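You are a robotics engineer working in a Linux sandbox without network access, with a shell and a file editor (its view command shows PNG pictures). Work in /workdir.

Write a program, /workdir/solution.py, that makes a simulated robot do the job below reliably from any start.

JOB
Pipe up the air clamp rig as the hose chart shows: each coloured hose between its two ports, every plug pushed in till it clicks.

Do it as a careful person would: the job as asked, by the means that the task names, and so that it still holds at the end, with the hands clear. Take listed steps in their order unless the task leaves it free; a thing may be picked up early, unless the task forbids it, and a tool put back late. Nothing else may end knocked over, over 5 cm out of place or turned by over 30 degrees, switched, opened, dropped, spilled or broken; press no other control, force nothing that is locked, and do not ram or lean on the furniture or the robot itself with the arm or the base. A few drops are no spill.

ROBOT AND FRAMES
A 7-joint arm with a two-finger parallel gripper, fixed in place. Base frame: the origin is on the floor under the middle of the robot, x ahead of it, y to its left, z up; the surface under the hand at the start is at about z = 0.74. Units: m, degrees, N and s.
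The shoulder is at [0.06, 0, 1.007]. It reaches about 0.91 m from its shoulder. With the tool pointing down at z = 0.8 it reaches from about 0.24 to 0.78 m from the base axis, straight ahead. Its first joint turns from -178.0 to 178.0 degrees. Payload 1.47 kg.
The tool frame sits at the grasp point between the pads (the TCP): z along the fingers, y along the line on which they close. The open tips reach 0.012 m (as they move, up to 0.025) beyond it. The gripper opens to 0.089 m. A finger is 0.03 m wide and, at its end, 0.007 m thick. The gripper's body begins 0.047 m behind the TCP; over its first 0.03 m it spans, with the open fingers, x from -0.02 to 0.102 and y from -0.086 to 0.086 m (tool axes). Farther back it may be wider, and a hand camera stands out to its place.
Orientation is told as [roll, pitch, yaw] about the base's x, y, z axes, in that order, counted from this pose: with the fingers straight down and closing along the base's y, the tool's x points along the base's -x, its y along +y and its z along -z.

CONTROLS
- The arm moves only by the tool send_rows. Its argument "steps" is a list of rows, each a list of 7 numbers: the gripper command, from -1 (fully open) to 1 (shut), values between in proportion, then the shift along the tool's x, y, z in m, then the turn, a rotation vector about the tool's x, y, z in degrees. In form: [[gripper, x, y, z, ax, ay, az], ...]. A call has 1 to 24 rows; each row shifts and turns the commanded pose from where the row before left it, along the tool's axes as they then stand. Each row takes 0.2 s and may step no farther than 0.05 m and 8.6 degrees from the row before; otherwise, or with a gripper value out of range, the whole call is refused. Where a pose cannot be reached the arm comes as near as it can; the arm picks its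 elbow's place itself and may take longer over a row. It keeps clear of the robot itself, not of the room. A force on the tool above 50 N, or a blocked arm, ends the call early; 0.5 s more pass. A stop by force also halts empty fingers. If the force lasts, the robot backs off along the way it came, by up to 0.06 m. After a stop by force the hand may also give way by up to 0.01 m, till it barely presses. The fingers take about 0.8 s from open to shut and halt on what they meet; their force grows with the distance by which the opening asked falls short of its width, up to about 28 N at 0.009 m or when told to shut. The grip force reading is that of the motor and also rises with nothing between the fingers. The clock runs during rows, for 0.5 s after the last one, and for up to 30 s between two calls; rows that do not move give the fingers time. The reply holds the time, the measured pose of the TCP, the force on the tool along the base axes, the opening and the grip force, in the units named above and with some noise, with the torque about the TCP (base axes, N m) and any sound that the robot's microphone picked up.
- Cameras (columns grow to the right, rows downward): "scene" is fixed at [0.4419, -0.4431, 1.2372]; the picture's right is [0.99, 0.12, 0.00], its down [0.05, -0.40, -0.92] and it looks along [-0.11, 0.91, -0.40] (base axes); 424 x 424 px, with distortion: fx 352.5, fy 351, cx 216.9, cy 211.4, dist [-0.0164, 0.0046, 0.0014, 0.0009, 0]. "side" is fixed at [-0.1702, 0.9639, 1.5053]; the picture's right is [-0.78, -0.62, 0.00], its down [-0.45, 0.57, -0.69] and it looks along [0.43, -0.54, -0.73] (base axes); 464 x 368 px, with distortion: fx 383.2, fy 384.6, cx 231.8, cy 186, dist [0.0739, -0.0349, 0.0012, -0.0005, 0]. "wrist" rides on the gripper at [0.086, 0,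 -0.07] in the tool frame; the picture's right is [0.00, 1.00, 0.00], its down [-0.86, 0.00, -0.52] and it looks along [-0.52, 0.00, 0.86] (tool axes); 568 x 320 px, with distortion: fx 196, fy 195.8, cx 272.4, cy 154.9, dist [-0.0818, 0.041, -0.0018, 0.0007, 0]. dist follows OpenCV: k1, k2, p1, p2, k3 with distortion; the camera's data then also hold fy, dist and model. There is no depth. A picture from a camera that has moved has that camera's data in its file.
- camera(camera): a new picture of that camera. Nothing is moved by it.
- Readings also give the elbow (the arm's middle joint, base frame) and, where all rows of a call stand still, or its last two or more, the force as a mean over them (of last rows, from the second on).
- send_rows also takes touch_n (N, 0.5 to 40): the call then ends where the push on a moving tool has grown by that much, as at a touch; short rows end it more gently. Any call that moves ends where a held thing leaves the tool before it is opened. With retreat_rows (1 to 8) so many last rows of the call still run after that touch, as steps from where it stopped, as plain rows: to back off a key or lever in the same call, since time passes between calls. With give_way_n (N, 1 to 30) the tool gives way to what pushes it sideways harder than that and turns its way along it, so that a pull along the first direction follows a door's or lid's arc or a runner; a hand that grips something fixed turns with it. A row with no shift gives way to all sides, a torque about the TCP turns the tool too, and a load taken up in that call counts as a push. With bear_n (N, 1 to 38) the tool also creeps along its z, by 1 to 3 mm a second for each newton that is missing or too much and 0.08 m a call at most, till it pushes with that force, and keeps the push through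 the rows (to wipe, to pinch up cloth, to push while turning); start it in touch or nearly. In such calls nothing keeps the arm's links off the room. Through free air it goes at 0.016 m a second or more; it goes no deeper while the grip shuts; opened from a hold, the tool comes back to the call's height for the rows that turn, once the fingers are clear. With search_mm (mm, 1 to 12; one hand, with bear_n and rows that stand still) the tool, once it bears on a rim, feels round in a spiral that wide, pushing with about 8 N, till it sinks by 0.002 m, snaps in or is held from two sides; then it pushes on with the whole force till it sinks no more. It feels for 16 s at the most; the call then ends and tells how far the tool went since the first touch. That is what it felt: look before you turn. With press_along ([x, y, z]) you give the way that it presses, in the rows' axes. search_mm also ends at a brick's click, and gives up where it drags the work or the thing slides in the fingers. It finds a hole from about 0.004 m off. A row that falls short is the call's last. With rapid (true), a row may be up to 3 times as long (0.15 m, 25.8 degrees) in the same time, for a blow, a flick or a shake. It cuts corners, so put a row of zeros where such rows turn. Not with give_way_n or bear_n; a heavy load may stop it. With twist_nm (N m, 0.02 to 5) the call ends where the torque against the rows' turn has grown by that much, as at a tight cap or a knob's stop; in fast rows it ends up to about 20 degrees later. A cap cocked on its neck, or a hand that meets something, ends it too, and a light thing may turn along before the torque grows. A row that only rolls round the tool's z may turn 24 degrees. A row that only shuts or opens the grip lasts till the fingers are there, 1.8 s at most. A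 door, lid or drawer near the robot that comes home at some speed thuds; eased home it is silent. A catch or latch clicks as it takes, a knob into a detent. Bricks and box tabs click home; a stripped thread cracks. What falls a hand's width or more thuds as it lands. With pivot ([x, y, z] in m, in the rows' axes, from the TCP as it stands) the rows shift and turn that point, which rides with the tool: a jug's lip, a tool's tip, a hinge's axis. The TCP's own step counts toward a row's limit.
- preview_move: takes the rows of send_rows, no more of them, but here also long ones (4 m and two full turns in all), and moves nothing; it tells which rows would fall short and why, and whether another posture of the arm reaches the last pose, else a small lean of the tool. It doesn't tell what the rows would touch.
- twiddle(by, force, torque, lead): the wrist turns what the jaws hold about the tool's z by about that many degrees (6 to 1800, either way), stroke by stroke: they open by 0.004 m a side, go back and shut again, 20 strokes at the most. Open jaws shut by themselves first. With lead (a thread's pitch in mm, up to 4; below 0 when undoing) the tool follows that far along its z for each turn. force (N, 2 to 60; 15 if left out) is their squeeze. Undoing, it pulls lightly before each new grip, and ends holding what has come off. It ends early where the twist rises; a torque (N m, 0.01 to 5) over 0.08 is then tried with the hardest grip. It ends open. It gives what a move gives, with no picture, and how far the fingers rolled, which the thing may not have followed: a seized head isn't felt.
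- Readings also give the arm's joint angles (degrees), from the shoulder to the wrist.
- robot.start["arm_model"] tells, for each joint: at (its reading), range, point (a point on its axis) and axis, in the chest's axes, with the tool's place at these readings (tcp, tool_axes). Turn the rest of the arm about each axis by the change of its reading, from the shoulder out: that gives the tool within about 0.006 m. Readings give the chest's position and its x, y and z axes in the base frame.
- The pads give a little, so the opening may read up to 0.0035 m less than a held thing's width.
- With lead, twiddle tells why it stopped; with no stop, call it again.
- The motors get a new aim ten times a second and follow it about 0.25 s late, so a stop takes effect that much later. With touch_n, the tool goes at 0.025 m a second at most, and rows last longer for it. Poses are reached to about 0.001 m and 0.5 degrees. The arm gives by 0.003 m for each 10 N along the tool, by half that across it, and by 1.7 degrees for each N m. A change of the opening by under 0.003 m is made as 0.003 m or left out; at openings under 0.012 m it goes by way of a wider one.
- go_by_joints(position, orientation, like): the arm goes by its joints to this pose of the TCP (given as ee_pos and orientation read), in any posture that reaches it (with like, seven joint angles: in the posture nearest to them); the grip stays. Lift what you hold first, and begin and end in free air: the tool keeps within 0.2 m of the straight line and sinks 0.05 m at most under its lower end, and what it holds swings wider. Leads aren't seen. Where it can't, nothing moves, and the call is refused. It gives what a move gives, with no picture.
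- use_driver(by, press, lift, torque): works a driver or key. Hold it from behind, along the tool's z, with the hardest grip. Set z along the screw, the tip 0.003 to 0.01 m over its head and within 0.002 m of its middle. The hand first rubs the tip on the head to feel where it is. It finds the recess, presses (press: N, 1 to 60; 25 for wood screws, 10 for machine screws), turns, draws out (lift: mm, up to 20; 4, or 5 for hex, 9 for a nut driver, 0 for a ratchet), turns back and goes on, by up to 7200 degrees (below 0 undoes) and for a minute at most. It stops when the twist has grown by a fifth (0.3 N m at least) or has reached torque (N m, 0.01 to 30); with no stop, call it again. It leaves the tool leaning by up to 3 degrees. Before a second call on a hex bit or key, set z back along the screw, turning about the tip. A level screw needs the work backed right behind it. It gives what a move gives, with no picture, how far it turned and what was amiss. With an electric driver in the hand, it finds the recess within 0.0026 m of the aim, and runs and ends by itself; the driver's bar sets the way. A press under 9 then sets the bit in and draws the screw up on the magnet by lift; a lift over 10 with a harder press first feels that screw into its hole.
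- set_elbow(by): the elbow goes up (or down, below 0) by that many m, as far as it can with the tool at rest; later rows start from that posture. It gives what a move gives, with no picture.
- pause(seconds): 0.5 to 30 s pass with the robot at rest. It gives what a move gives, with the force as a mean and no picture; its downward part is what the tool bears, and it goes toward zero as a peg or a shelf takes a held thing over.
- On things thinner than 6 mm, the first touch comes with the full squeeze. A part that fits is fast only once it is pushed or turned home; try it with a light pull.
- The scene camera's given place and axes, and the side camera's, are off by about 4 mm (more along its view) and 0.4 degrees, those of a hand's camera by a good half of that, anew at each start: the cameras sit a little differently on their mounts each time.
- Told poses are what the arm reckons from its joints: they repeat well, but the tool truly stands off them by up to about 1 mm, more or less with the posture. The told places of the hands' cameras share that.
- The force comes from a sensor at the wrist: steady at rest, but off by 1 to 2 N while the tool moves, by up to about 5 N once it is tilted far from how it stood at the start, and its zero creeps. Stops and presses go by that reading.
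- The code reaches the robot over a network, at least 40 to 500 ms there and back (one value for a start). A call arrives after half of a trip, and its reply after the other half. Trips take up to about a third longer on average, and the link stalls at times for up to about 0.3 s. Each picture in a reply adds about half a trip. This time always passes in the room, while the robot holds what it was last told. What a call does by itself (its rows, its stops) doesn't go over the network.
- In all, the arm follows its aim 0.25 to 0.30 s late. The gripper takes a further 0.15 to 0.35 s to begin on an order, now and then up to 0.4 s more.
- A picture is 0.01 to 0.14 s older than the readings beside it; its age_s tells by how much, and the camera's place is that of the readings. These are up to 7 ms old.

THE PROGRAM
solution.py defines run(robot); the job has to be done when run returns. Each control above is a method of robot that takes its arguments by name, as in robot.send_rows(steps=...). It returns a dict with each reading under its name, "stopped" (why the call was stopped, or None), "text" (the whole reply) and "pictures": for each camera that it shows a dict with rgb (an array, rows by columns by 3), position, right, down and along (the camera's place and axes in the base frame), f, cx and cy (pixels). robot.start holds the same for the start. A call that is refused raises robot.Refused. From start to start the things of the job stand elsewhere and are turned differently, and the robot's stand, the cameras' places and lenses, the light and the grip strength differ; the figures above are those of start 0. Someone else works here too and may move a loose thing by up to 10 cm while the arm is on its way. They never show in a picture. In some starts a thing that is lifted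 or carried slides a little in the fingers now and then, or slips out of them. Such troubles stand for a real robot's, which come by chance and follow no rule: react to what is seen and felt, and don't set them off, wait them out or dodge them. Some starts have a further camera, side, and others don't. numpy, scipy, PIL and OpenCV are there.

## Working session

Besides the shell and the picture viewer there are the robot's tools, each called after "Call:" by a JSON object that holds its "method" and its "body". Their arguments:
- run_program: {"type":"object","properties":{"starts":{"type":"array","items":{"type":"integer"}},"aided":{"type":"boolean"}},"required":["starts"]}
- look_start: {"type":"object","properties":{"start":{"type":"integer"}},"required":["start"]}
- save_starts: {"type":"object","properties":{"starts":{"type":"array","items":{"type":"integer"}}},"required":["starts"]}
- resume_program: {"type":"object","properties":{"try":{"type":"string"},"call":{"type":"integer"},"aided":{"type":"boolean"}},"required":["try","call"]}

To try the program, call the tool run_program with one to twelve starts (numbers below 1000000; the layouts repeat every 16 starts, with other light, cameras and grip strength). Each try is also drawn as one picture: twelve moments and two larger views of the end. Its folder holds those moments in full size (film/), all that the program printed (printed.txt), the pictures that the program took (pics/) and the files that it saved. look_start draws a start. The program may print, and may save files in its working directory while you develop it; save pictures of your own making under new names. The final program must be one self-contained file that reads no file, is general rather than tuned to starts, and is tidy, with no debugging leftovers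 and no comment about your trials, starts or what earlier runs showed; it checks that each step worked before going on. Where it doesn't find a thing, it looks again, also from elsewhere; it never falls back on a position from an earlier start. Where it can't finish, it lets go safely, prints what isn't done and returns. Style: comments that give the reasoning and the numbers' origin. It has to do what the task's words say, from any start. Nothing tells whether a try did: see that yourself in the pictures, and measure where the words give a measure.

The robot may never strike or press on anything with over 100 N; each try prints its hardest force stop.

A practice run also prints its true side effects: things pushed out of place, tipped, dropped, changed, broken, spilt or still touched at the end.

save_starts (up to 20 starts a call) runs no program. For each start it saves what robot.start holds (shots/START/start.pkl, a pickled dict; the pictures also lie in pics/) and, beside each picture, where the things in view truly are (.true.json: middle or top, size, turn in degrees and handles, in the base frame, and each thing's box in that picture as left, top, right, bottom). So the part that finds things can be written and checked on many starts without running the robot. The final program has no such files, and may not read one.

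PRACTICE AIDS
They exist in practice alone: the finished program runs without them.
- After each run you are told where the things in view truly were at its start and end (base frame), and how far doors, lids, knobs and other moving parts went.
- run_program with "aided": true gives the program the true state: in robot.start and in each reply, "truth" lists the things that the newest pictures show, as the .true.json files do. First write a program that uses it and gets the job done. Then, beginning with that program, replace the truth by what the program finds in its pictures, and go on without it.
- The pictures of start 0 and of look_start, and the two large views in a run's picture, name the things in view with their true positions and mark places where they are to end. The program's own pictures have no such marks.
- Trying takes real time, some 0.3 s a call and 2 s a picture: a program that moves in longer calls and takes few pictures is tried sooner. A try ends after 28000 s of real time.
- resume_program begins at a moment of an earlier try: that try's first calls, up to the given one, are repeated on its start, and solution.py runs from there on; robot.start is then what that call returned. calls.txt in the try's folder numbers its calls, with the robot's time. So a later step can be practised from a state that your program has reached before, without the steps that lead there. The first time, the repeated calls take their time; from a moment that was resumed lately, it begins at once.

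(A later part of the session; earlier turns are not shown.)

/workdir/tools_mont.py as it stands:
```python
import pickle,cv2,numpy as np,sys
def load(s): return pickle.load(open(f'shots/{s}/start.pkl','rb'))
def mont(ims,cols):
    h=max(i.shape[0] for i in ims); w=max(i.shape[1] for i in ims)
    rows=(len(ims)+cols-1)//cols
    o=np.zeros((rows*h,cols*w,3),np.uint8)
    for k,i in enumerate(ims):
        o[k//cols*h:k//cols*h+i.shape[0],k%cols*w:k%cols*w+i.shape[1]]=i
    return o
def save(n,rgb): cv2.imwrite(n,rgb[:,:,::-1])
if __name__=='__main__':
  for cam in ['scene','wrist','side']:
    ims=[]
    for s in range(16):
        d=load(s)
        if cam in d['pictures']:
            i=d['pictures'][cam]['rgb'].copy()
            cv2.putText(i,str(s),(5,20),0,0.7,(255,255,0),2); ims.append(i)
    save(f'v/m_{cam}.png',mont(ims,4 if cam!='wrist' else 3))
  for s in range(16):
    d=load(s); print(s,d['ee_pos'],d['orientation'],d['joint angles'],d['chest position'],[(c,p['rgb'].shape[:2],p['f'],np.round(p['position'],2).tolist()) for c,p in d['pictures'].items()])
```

View /workdir/v/f65.png

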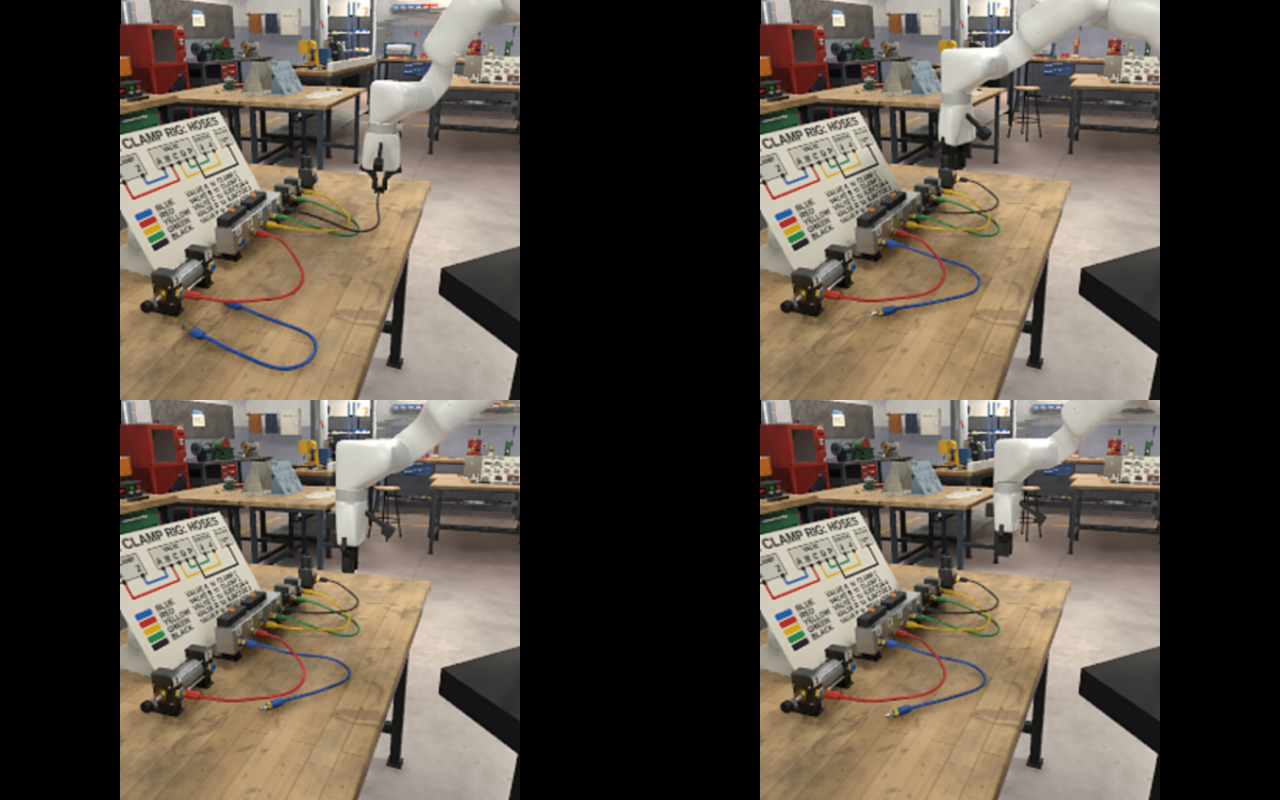

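```bash
cd /workdir && cmp final.py solution.py; time python3 ff.py 035_start65 678:698:023456789 746:767:023456789 911:932:023456789 1243:1263:023456789
```

```text
678:698:023456789 [0.4493 0.5055 0.741 ] 45.0
  26.0 draw [-273, -89, 7] y38 gap39 [  3. -20.   0.] -15 0
  28.0 draw [-273, -89, 7] y38 gap39 [ 12. -16.   0.] 0 -1
  29.0 draw [-273, -89, 7] y38 gap39 [ 12. -16.   0.] -15 0
  29.8 draw [-273, -89, 7] y38 gap39 [-12.  16.   0.] -15 0
  32.3 draw [-273, -89, 7] y38 gap39 [16. 12.  0.] -15 0
746:767:023456789 [0.4493 0.5055 0.741 ] 45.0
  32.7 draw [-304, -84, 7] y45 gap39 [-5. 19.  0.] -20 0
  35.9 draw [-304, -84, 7] y45 gap39 [-14.  14.   0.] -20 0
  37.3 draw [-304, -84, 7] y45 gap39 [ 5. 19.  0.] -20 0
  39.5 draw [-304, -84, 7] y45 gap39 [ 14. -14.   0.] 0 -1
  42.1 draw [-304, -84, 7] y45 gap39 [-19.   5.   0.] -20 0
911:932:023456789 [0.4493 0.5055 0.741 ] 45.0
  27.8 draw [-169, -189, 3] y53 gap18 [-56. -23.   0.] 0 -1
  28.1 draw [-233, -140, 7] y51 gap27 [-16.  13.   0.] -28 -1
  30.2 draw [-169, -189, 3] y53 gap18 [-40.   5.   0.] 0 -1
  30.3 draw [-169, -189, 3] y53 gap18 [-89.  12.   0.] 0 -1
  30.6 draw [-233, -140, 7] y51 gap27 [ 16. -13.   0.] -28 -1
1243:1263:023456789 [0.4493 0.5055 0.741 ] 45.0
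  9.7 pipe blue [-286, -160, 7] 1
real	0m24.140s
user	0m29.663s
sys	0m1.157s
```

View /workdir/v/a.png

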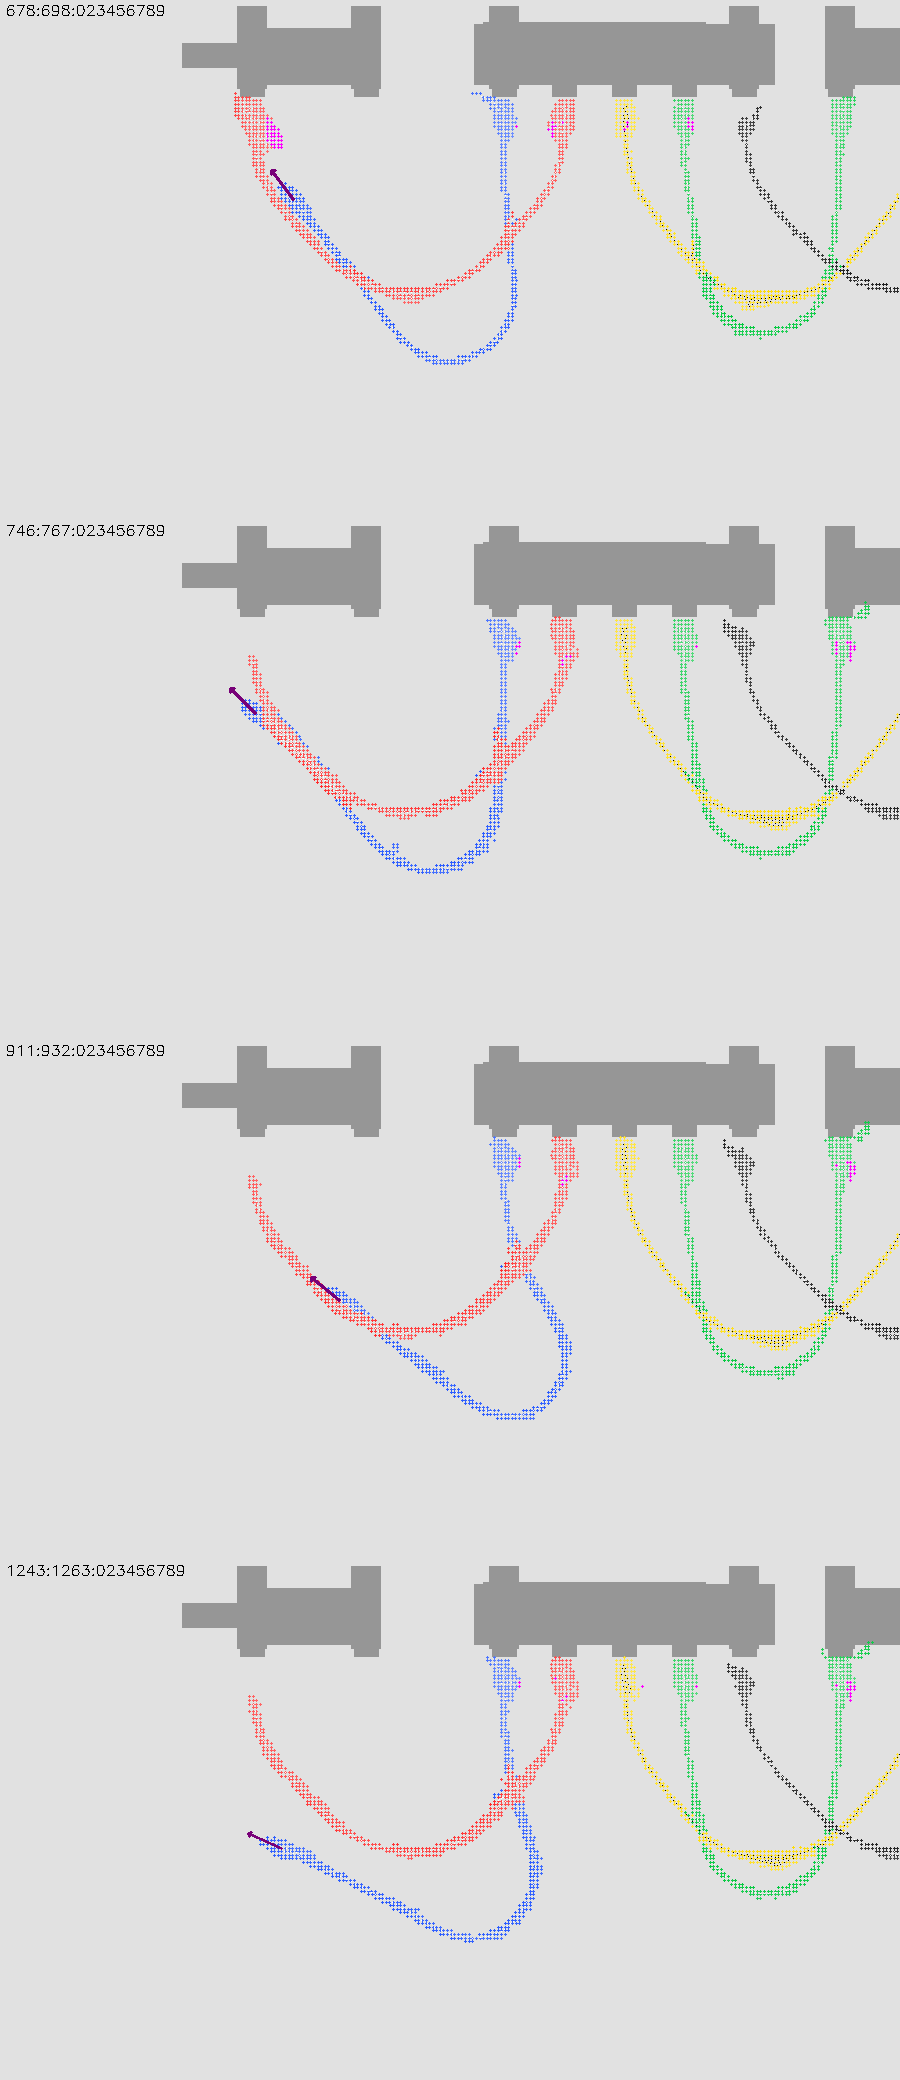

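```bash
cd /workdir && cat src/20_arm.py; cat src/10_head.py
```

```text
# ---------------------------------------------------------------------------------- the arm

FINGERS_DOWN = np.diag([-1.0, 1.0, -1.0])


def tool_axes(yaw, roll=0.0, pitch=0.0):
    """The tool's axes (columns) with its camera looking along yaw. It is rolled about that
    heading, then pitched; a pitch below 0 points the fingers ahead."""
    return Rotation.from_euler("ZXY", [yaw, roll, pitch], degrees=True).as_matrix() @ FINGERS_DOWN


class Arm:
    """Moves the tool on straight lines and keeps the newest readings.

    Joint 7 has a dead zone just where the camera looks straight away from the shoulder, which
    is about how the rig has to be faced. So the yaw is counted on without wrapping: a heading
    can be taken up as it is, below the dead zone (winding 0), or 360 degrees less (winding -1).
    """

    def __init__(self, robot):
        self.robot = robot
        self.grip = -1.0
        self.heard = ""
        # The links' lengths, for swing(): the elbow's crank and the wrist's offset are what
        # make some headings hard to reach.
        model = robot.start["arm_model"]
        point, axis = np.array(model["point"]), np.array(model["axis"])
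        self.shoulder = np.array(robot.start["chest position"]) + point[1]
        self.upper = np.linalg.norm(point[3] - point[1])
        self.fore = np.linalg.norm(point[4] - point[3])
        self.crank = np.arccos(unit(point[4] - point[3]) @ unit(axis[4]))
        wrist_to_tcp = np.array(model["tcp"]) - point[5]
        self.hand = wrist_to_tcp @ unit(axis[6])
        self.offset = np.linalg.norm(wrist_to_tcp - self.hand * unit(axis[6]))
        self.take(robot.start)

    def take(self, reply):
        """Keeps the readings of a reply."""
        self.reply = reply
        self.pos = np.array(reply["ee_pos"], float)
        turn = Rotation.from_euler("xyz", reply["orientation"], degrees=True)
        self.axes = turn.as_matrix() @ FINGERS_DOWN
        yaw, self.roll, self.pitch = turn.as_euler("ZXY", degrees=True)
        # Joint 7 tells which winding the arm is in.
        about = self.azimuth(self.pos) - reply["joint angles"][6] - 180.0
        self.yaw = about + wrap(yaw - about)
        self.gap = reply["finger_gap"]
        self.force = np.array(reply.get("mean force", reply["wrist_force"]), float)
        self.heard += str(reply.get("heard", ""))

    @property
    def clicked(self):
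        """Whether a catch has been heard since heard was last cleared."""
        return "snap" in self.heard or "click" in self.heard

    def azimuth(self, pos):
        """The yaw from the shoulder to a place."""
        return bearing(pos - self.shoulder)

    @property
    def winding(self):
        return 0 if self.yaw > self.azimuth(self.pos) - 180.0 else -1

    def easy_yaw(self, pos, yaw):
        """The nearest yaw that keeps joint 7 within 172 degrees with the elbow upright."""
        return float(np.clip(yaw, self.azimuth(pos) - 352.0, self.azimuth(pos) - 8.0))

    def swing(self, pos, yaw, roll=0.0, pitch=0.0):
        """How far (degrees) the elbow must swing out of upright for a pose; inf if out of reach.

        Each angle of joint 7 puts the wrist at one place. The forearm's axis then has to lie in
        the plane of the wrist's offset and the tool's z, and only the swing can bring it there.
        """
        axes = tool_axes(yaw, roll, pitch)
        free = self.azimuth(pos) - yaw - 180.0
        # Within 60 degrees of its angle for an upright elbow, and 3 degrees short of its stops.
        if abs(free) > 172.0 + 60.0:
            return np.inf
        joint7 = np.radians(np.clip(free + np.arange(-60.0, 61.0, 2.0), -172.0, 172.0))
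        out = np.outer(np.cos(joint7), axes[:, 0]) - np.outer(np.sin(joint7), axes[:, 1])
        line = pos - self.hand * axes[:, 2] - self.offset * out - self.shoulder
        length = np.linalg.norm(line, axis=1)
        cos_bend = (self.fore ** 2 + length ** 2 - self.upper ** 2) / (2 * self.fore * length)
        cone = np.arccos(np.clip(cos_bend, -1, 1)) + self.crank
        line = unit(line)
        normal = np.cross(axes[:, 2], out)
        level = unit(np.cross(line, UP))
        sag = np.cross(line, level)
        a, b = np.sum(normal * level, 1), np.sum(normal * sag, 1)
        sine = -np.sum(normal * line, 1) / np.tan(cone) / np.hypot(a, b) * np.sign(a)
        swing = np.degrees(np.abs(np.arcsin(np.clip(sine, -1, 1)) - np.arctan(b / a)))
        # 6 mm short of the stretched arm, where it would lose its say over the reach.
        fits = (length < self.upper + self.fore - 0.006) & (np.abs(sine) < 1)
        return float(swing[fits].min()) if fits.any() else np.inf

    def send(self, rows, **options):
        """Sends rows of (shift, turn) with the present grip, 24 a call; True if none stopped."""
        steps = [[float(self.grip)] + [float(x) for x in row] for row in rows]
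        for first in range(0, len(steps), 24):
            self.take(self.robot.send_rows(steps=steps[first:first + 24], **options))
            if self.reply["stopped"]:
                return False
        return True

    def move(self, pos, yaw=None, roll=0.0, pitch=0.0, **options):
        """Goes straight to a pose, in rows a little under their limits; True if it got there."""
        start = np.r_[self.pos, self.yaw, self.roll, self.pitch]
        goal = np.r_[pos, self.yaw if yaw is None else yaw, roll, pitch]
        way = goal - start
        count = int(max(np.linalg.norm(way[:3]) / 0.04, np.abs(way[3:]).sum() / 8.0)) + 1
        rows, axes = [], self.axes
        for k in range(1, count + 1):
            after = tool_axes(*(start + way * k / count)[3:])
            turn = Rotation.from_matrix(axes.T @ after).as_rotvec(degrees=True)
            rows.append(np.r_[axes.T @ way[:3] / count, turn])
            axes = after
        went = self.send(rows + [np.zeros(6)], **options)
        return went and np.linalg.norm(self.pos - pos) < 0.004 and abs(self.yaw - goal[3]) < 3.0

    def shift(self, by, **options):
        """Moves by a vector in the base frame and keeps the orientation."""
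        return self.move(self.pos + by, self.yaw, self.roll, self.pitch, **options)

    def nudge(self, by):
        """Moves the motors' aim, which under a load isn't where the tool is, and lets it settle."""
        count = int(np.linalg.norm(by) / 0.004) + 1
        return self.send([np.r_[by @ self.axes / count, 0, 0, 0]] * count + [np.zeros(6)] * 2)

    def set_gap(self, gap):
        """Drives the fingers to an opening and waits for them; 0 grips with the full force."""
        self.grip = float(np.clip(1.0 - 2.0 * gap / FULL_GAP, -1.0, 1.0))
        self.send([np.zeros(6)])

    def straighten(self, yaw):
        """Turns the hand, in free air, upright and to that yaw, with the elbow upright too. Rows
        keep whatever swing the elbow has, and a large one runs joint 1 into its stop."""
        azimuth, yaw = self.azimuth(self.pos), self.easy_yaw(self.pos, yaw)
        # Joint angles of a typical posture over the bench, with nothing swung.
        like = [azimuth, 20.0, 0.0, 100.0, 0.0, 65.0, azimuth - yaw - 180.0]
        try:
            self.take(self.robot.go_by_joints(position=self.pos.tolist(), like=like,
                                              orientation=[0.0, 0.0, float(wrap(yaw))]))
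        except self.robot.Refused:
            self.move(self.pos, yaw)


"""Pipes up the air clamp rig as its hose chart shows.

All places come from the wrist camera. The robot finds the rig by the blue collars of its ports,
reads the chart behind it, and then works in rounds. In each it looks over the bench, does the
cheapest of the things that it could do, and lets go: it takes a plug to its port, presses one
home, or draws a hose out from under the others. A step that fails is only a setback, as the next
round plans from what it then sees.

Units are m, degrees and N. The robot's figures are from its description. The sizes of rig, plugs
and fingers are those of the parts, measured in close pictures. Costs are only compared with each
other: 0 is a free grasp in an easy posture, and about 30 is worth a round of drawing to avoid.
"""
import collections
import functools
import itertools

import cv2
import numpy as np
from scipy import ndimage
from scipy.optimize import least_squares
from scipy.signal import find_peaks
from scipy.sparse.csgraph import dijkstra
from scipy.spatial import cKDTree, distance_matrix
from scipy.spatial.transform import Rotation

UP = np.array([0.0, 0.0, 1.0])
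BENCH_ABOUT = 0.74  # as told; the fit to the ports gives the true height

# The ports from left to right, and how far each lies to the right of VALVE C.
PORT_NAMES = ("CLAMP 1", "CLAMP 2", "VALVE A", "VALVE B", "VALVE C", "VALVE D", "VALVE P",
              "EJECTOR 3", "EJECTOR 4", "REGULATOR OUT")
PORT_ALONG = np.array([-0.310, -0.215, -0.100, -0.050, 0.0, 0.050, 0.100, 0.180, 0.245, 0.365])
PORT_HEIGHT = 0.045  # of the bores, over the bench
BORE_RADIUS = 0.0031
FULL_GAP = 0.0887  # between the open fingers
WOOD = np.float32([170, 138, 102])  # the bench's colour, to which the pictures are balanced
COLOURS = ("blue", "red", "yellow", "green", "black")

# Boxes round the rig's parts in its own frame, in mm: along, inward and up, each from and to.
RIG_BOXES = 0.001 * np.array(
    [(-125, 125, 10, 60, 20, 80), (-117, 68, 25, 61, 80, 104),  # valve block, its solenoids
     (-322, -203, 10, 56, 20, 76), (-368, -320, 24, 44, 35, 55),  # clamp, its rod
     (168, 257, 10, 56, 20, 76), (257, 303, 24, 44, 35, 55),  # ejector, its rod
     (343, 387, 10, 56, 20, 85), (349, 381, 17, 49, 85, 127),  # regulator, its knob
     (387, 420, 27, 39, 39, 52)]  # its nipple
    + [(u - 12, u + 12, 6, 75, 0, 20) for u in (-310, -215, -100, 100, 180, 245, 365)]  # feet
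    + [(u - 10, u + 10, 0, 10, 35, 55) for u in 1000 * PORT_ALONG])  # collars


class GiveUp(Exception):
    """The job can't be taken any further."""


class Setback(Exception):
    """A step didn't work; the robot lets go, looks again and plans anew."""


def remembered(method):
    """Keeps a method's results with its object, so that both are freed together."""
    @functools.wraps(method)
    def recall(self, *args):
        results = self.__dict__.setdefault("results", {})
        if (method, args) not in results:
            results[method, args] = method(self, *args)
        return results[method, args]
    return recall


def unit(v):
    return v / np.linalg.norm(v, axis=-1, keepdims=True)


def heading(yaw):
    """The level unit vector that points yaw degrees left of the base's x."""
    return np.array([np.cos(np.radians(yaw)), np.sin(np.radians(yaw)), 0.0])


def bearing(v):
    """The yaw at which a vector points."""
    return float(np.degrees(np.arctan2(v[1], v[0])))


def wrap(angle):
    """The same angle between -180 and 180."""
    return (angle + 180.0) % 360.0 - 180.0


def ramp(value, zero, one):
    """Rises evenly from 0 to 1 as the value goes from zero to one, and is level beyond."""
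    return np.clip((value - zero) / (one - zero), 0.0, 1.0)


def lattice(box, count):
    """Points throughout a box (from and to on each axis), count to an edge."""
    ticks = [np.linspace(box[k], box[k + 1], count) for k in (0, 2, 4)]
    return np.stack(np.meshgrid(*ticks), -1).reshape(-1, 3)


def finger_reach(gap):
    """How far the tips stand beyond the TCP: 25 mm shut and 12 mm open, on an arc."""
    return 0.025 - 0.013 * (gap / FULL_GAP) ** 2


def hand_boxes(gap):
    """Boxes round the hand in the tool's axes: pad, rib, knuckle and link of each finger as the
    wrist camera shows them, in mm, then the body and the wider part behind it."""
    tip, boxes = finger_reach(gap), []
    for wide, inner, outer, top, foot in ((15, 0, 8, 42, 0), (7, 0, 14, 42, 16),
                                          (16, 1, 19, 56, 42), (16, 1, 34, 74, 53)):
        for side in (-0.001, 0.001):
            y = sorted((side * (500 * gap + inner), side * (500 * gap + outer)))
            boxes.append((-0.001 * wide, 0.001 * wide, *y, tip - 0.001 * top, tip - 0.001 * foot))
    return boxes + [(-0.02, 0.102, -0.086, 0.086, -0.077, -0.047),
                    (-0.04, 0.102, -0.086, 0.086, -0.16, -0.077)]
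```

```bash
cd /workdir && for d in runs/035_* runs/036_*; do echo "$d same=$(cmp -s $d/solution.py solution.py && echo yes || echo NO) clicks=$(grep -c 'has clicked' $d/printed.txt) last=$(tail -1 $d/printed.txt)"; done; echo; cat runs/035_*/printed.txt runs/036_*/printed.txt | grep -v "has clicked\|All hoses" | sed -E 's/no click at .*/no click/' | sort | uniq -c | sort -rn; md5sum solution.py
```

```text
runs/035_start64 same=yes clicks=10 last=All hoses are piped up as the chart shows.
runs/035_start65 same=yes clicks=10 last=All hoses are piped up as the chart shows.
runs/035_start66 same=yes clicks=10 last=All hoses are piped up as the chart shows.
runs/035_start67 same=yes clicks=10 last=All hoses are piped up as the chart shows.
runs/035_start68 same=yes clicks=10 last=All hoses are piped up as the chart shows.
runs/035_start69 same=yes clicks=10 last=All hoses are piped up as the chart shows.
runs/035_start70 same=yes clicks=10 last=All hoses are piped up as the chart shows.
runs/035_start72 same=yes clicks=10 last=All hoses are piped up as the chart shows.
runs/036_start73 same=yes clicks=10 last=All hoses are piped up as the chart shows.
runs/036_start74 same=yes clicks=10 last=All hoses are piped up as the chart shows.
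runs/036_start75 same=yes clicks=10 last=All hoses are piped up as the chart shows.
runs/036_start76 same=yes clicks=10 last=All hoses are piped up as the chart shows.
runs/036_start77 same=yes clicks=10 last=All hoses are piped up as the chart shows.
runs/036_start78 same=yes clicks=10 last=All hoses are piped up as the chart shows.
runs/036_start79 same=yes clicks=10 last=All hoses are piped up as the chart shows.
runs/036_start87 same=yes clicks=10 last=All hoses are piped up as the chart shows.

      5 Trying again: the hose has caught on something.
      5 Trying again: no click
      3 Trying again: the plug has shifted in the fingers.
      2 Trying again: something is under the fingers.
      1 Trying again: the plug doesn't find the bore.
      1 Trying again: the fingers hold more than the plug.
      1 Trying again: the blue plug can't be taken as planned.
      1 The red plug is not in VALVE B.
      1 The green plug is not in VALVE D.
      1 The green plug is not in EJECTOR 3.
      1 The black plug is not in REGULATOR OUT.
c356ed9bae0aae5aaa2d2cbc008d1263  solution.py
```

```bash
cd /workdir && for d in runs/035_* runs/036_*; do if grep -q "is not in" $d/printed.txt; then echo "== $d"; grep -B2 -A2 "is not in" $d/printed.txt; fi; done; echo; for d in runs/035_* runs/036_*; do echo "$d $(grep -c 'Trying again' $d/printed.txt)"; done
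```

```text
== runs/035_start66
The green hose has clicked into VALVE D.
Trying again: the plug has shifted in the fingers.
The green plug is not in EJECTOR 3.
The green hose has clicked into EJECTOR 3.
The blue hose has clicked into VALVE A.
== runs/035_start70
The black hose has clicked into VALVE P.
Trying again: the plug has shifted in the fingers.
The red plug is not in VALVE B.
The yellow hose has clicked into EJECTOR 4.
The red hose has clicked into VALVE B.
== runs/036_start87
Trying again: the fingers hold more than the plug.
Trying again: the plug doesn't find the bore.
The black plug is not in REGULATOR OUT.
The black hose has clicked into REGULATOR OUT.
Trying again: the plug has shifted in the fingers.
The green plug is not in VALVE D.
The green hose has clicked into VALVE D.
The green hose has clicked into EJECTOR 3.

runs/035_start64 0
runs/035_start65 2
runs/035_start66 2
runs/035_start67 1
runs/035_start68 1
runs/035_start69 2
runs/035_start70 2
runs/035_start72 0
runs/036_start73 1
runs/036_start74 1
runs/036_start75 0
runs/036_start76 1
runs/036_start77 1
runs/036_start78 0
runs/036_start79 1
runs/036_start87 3
```

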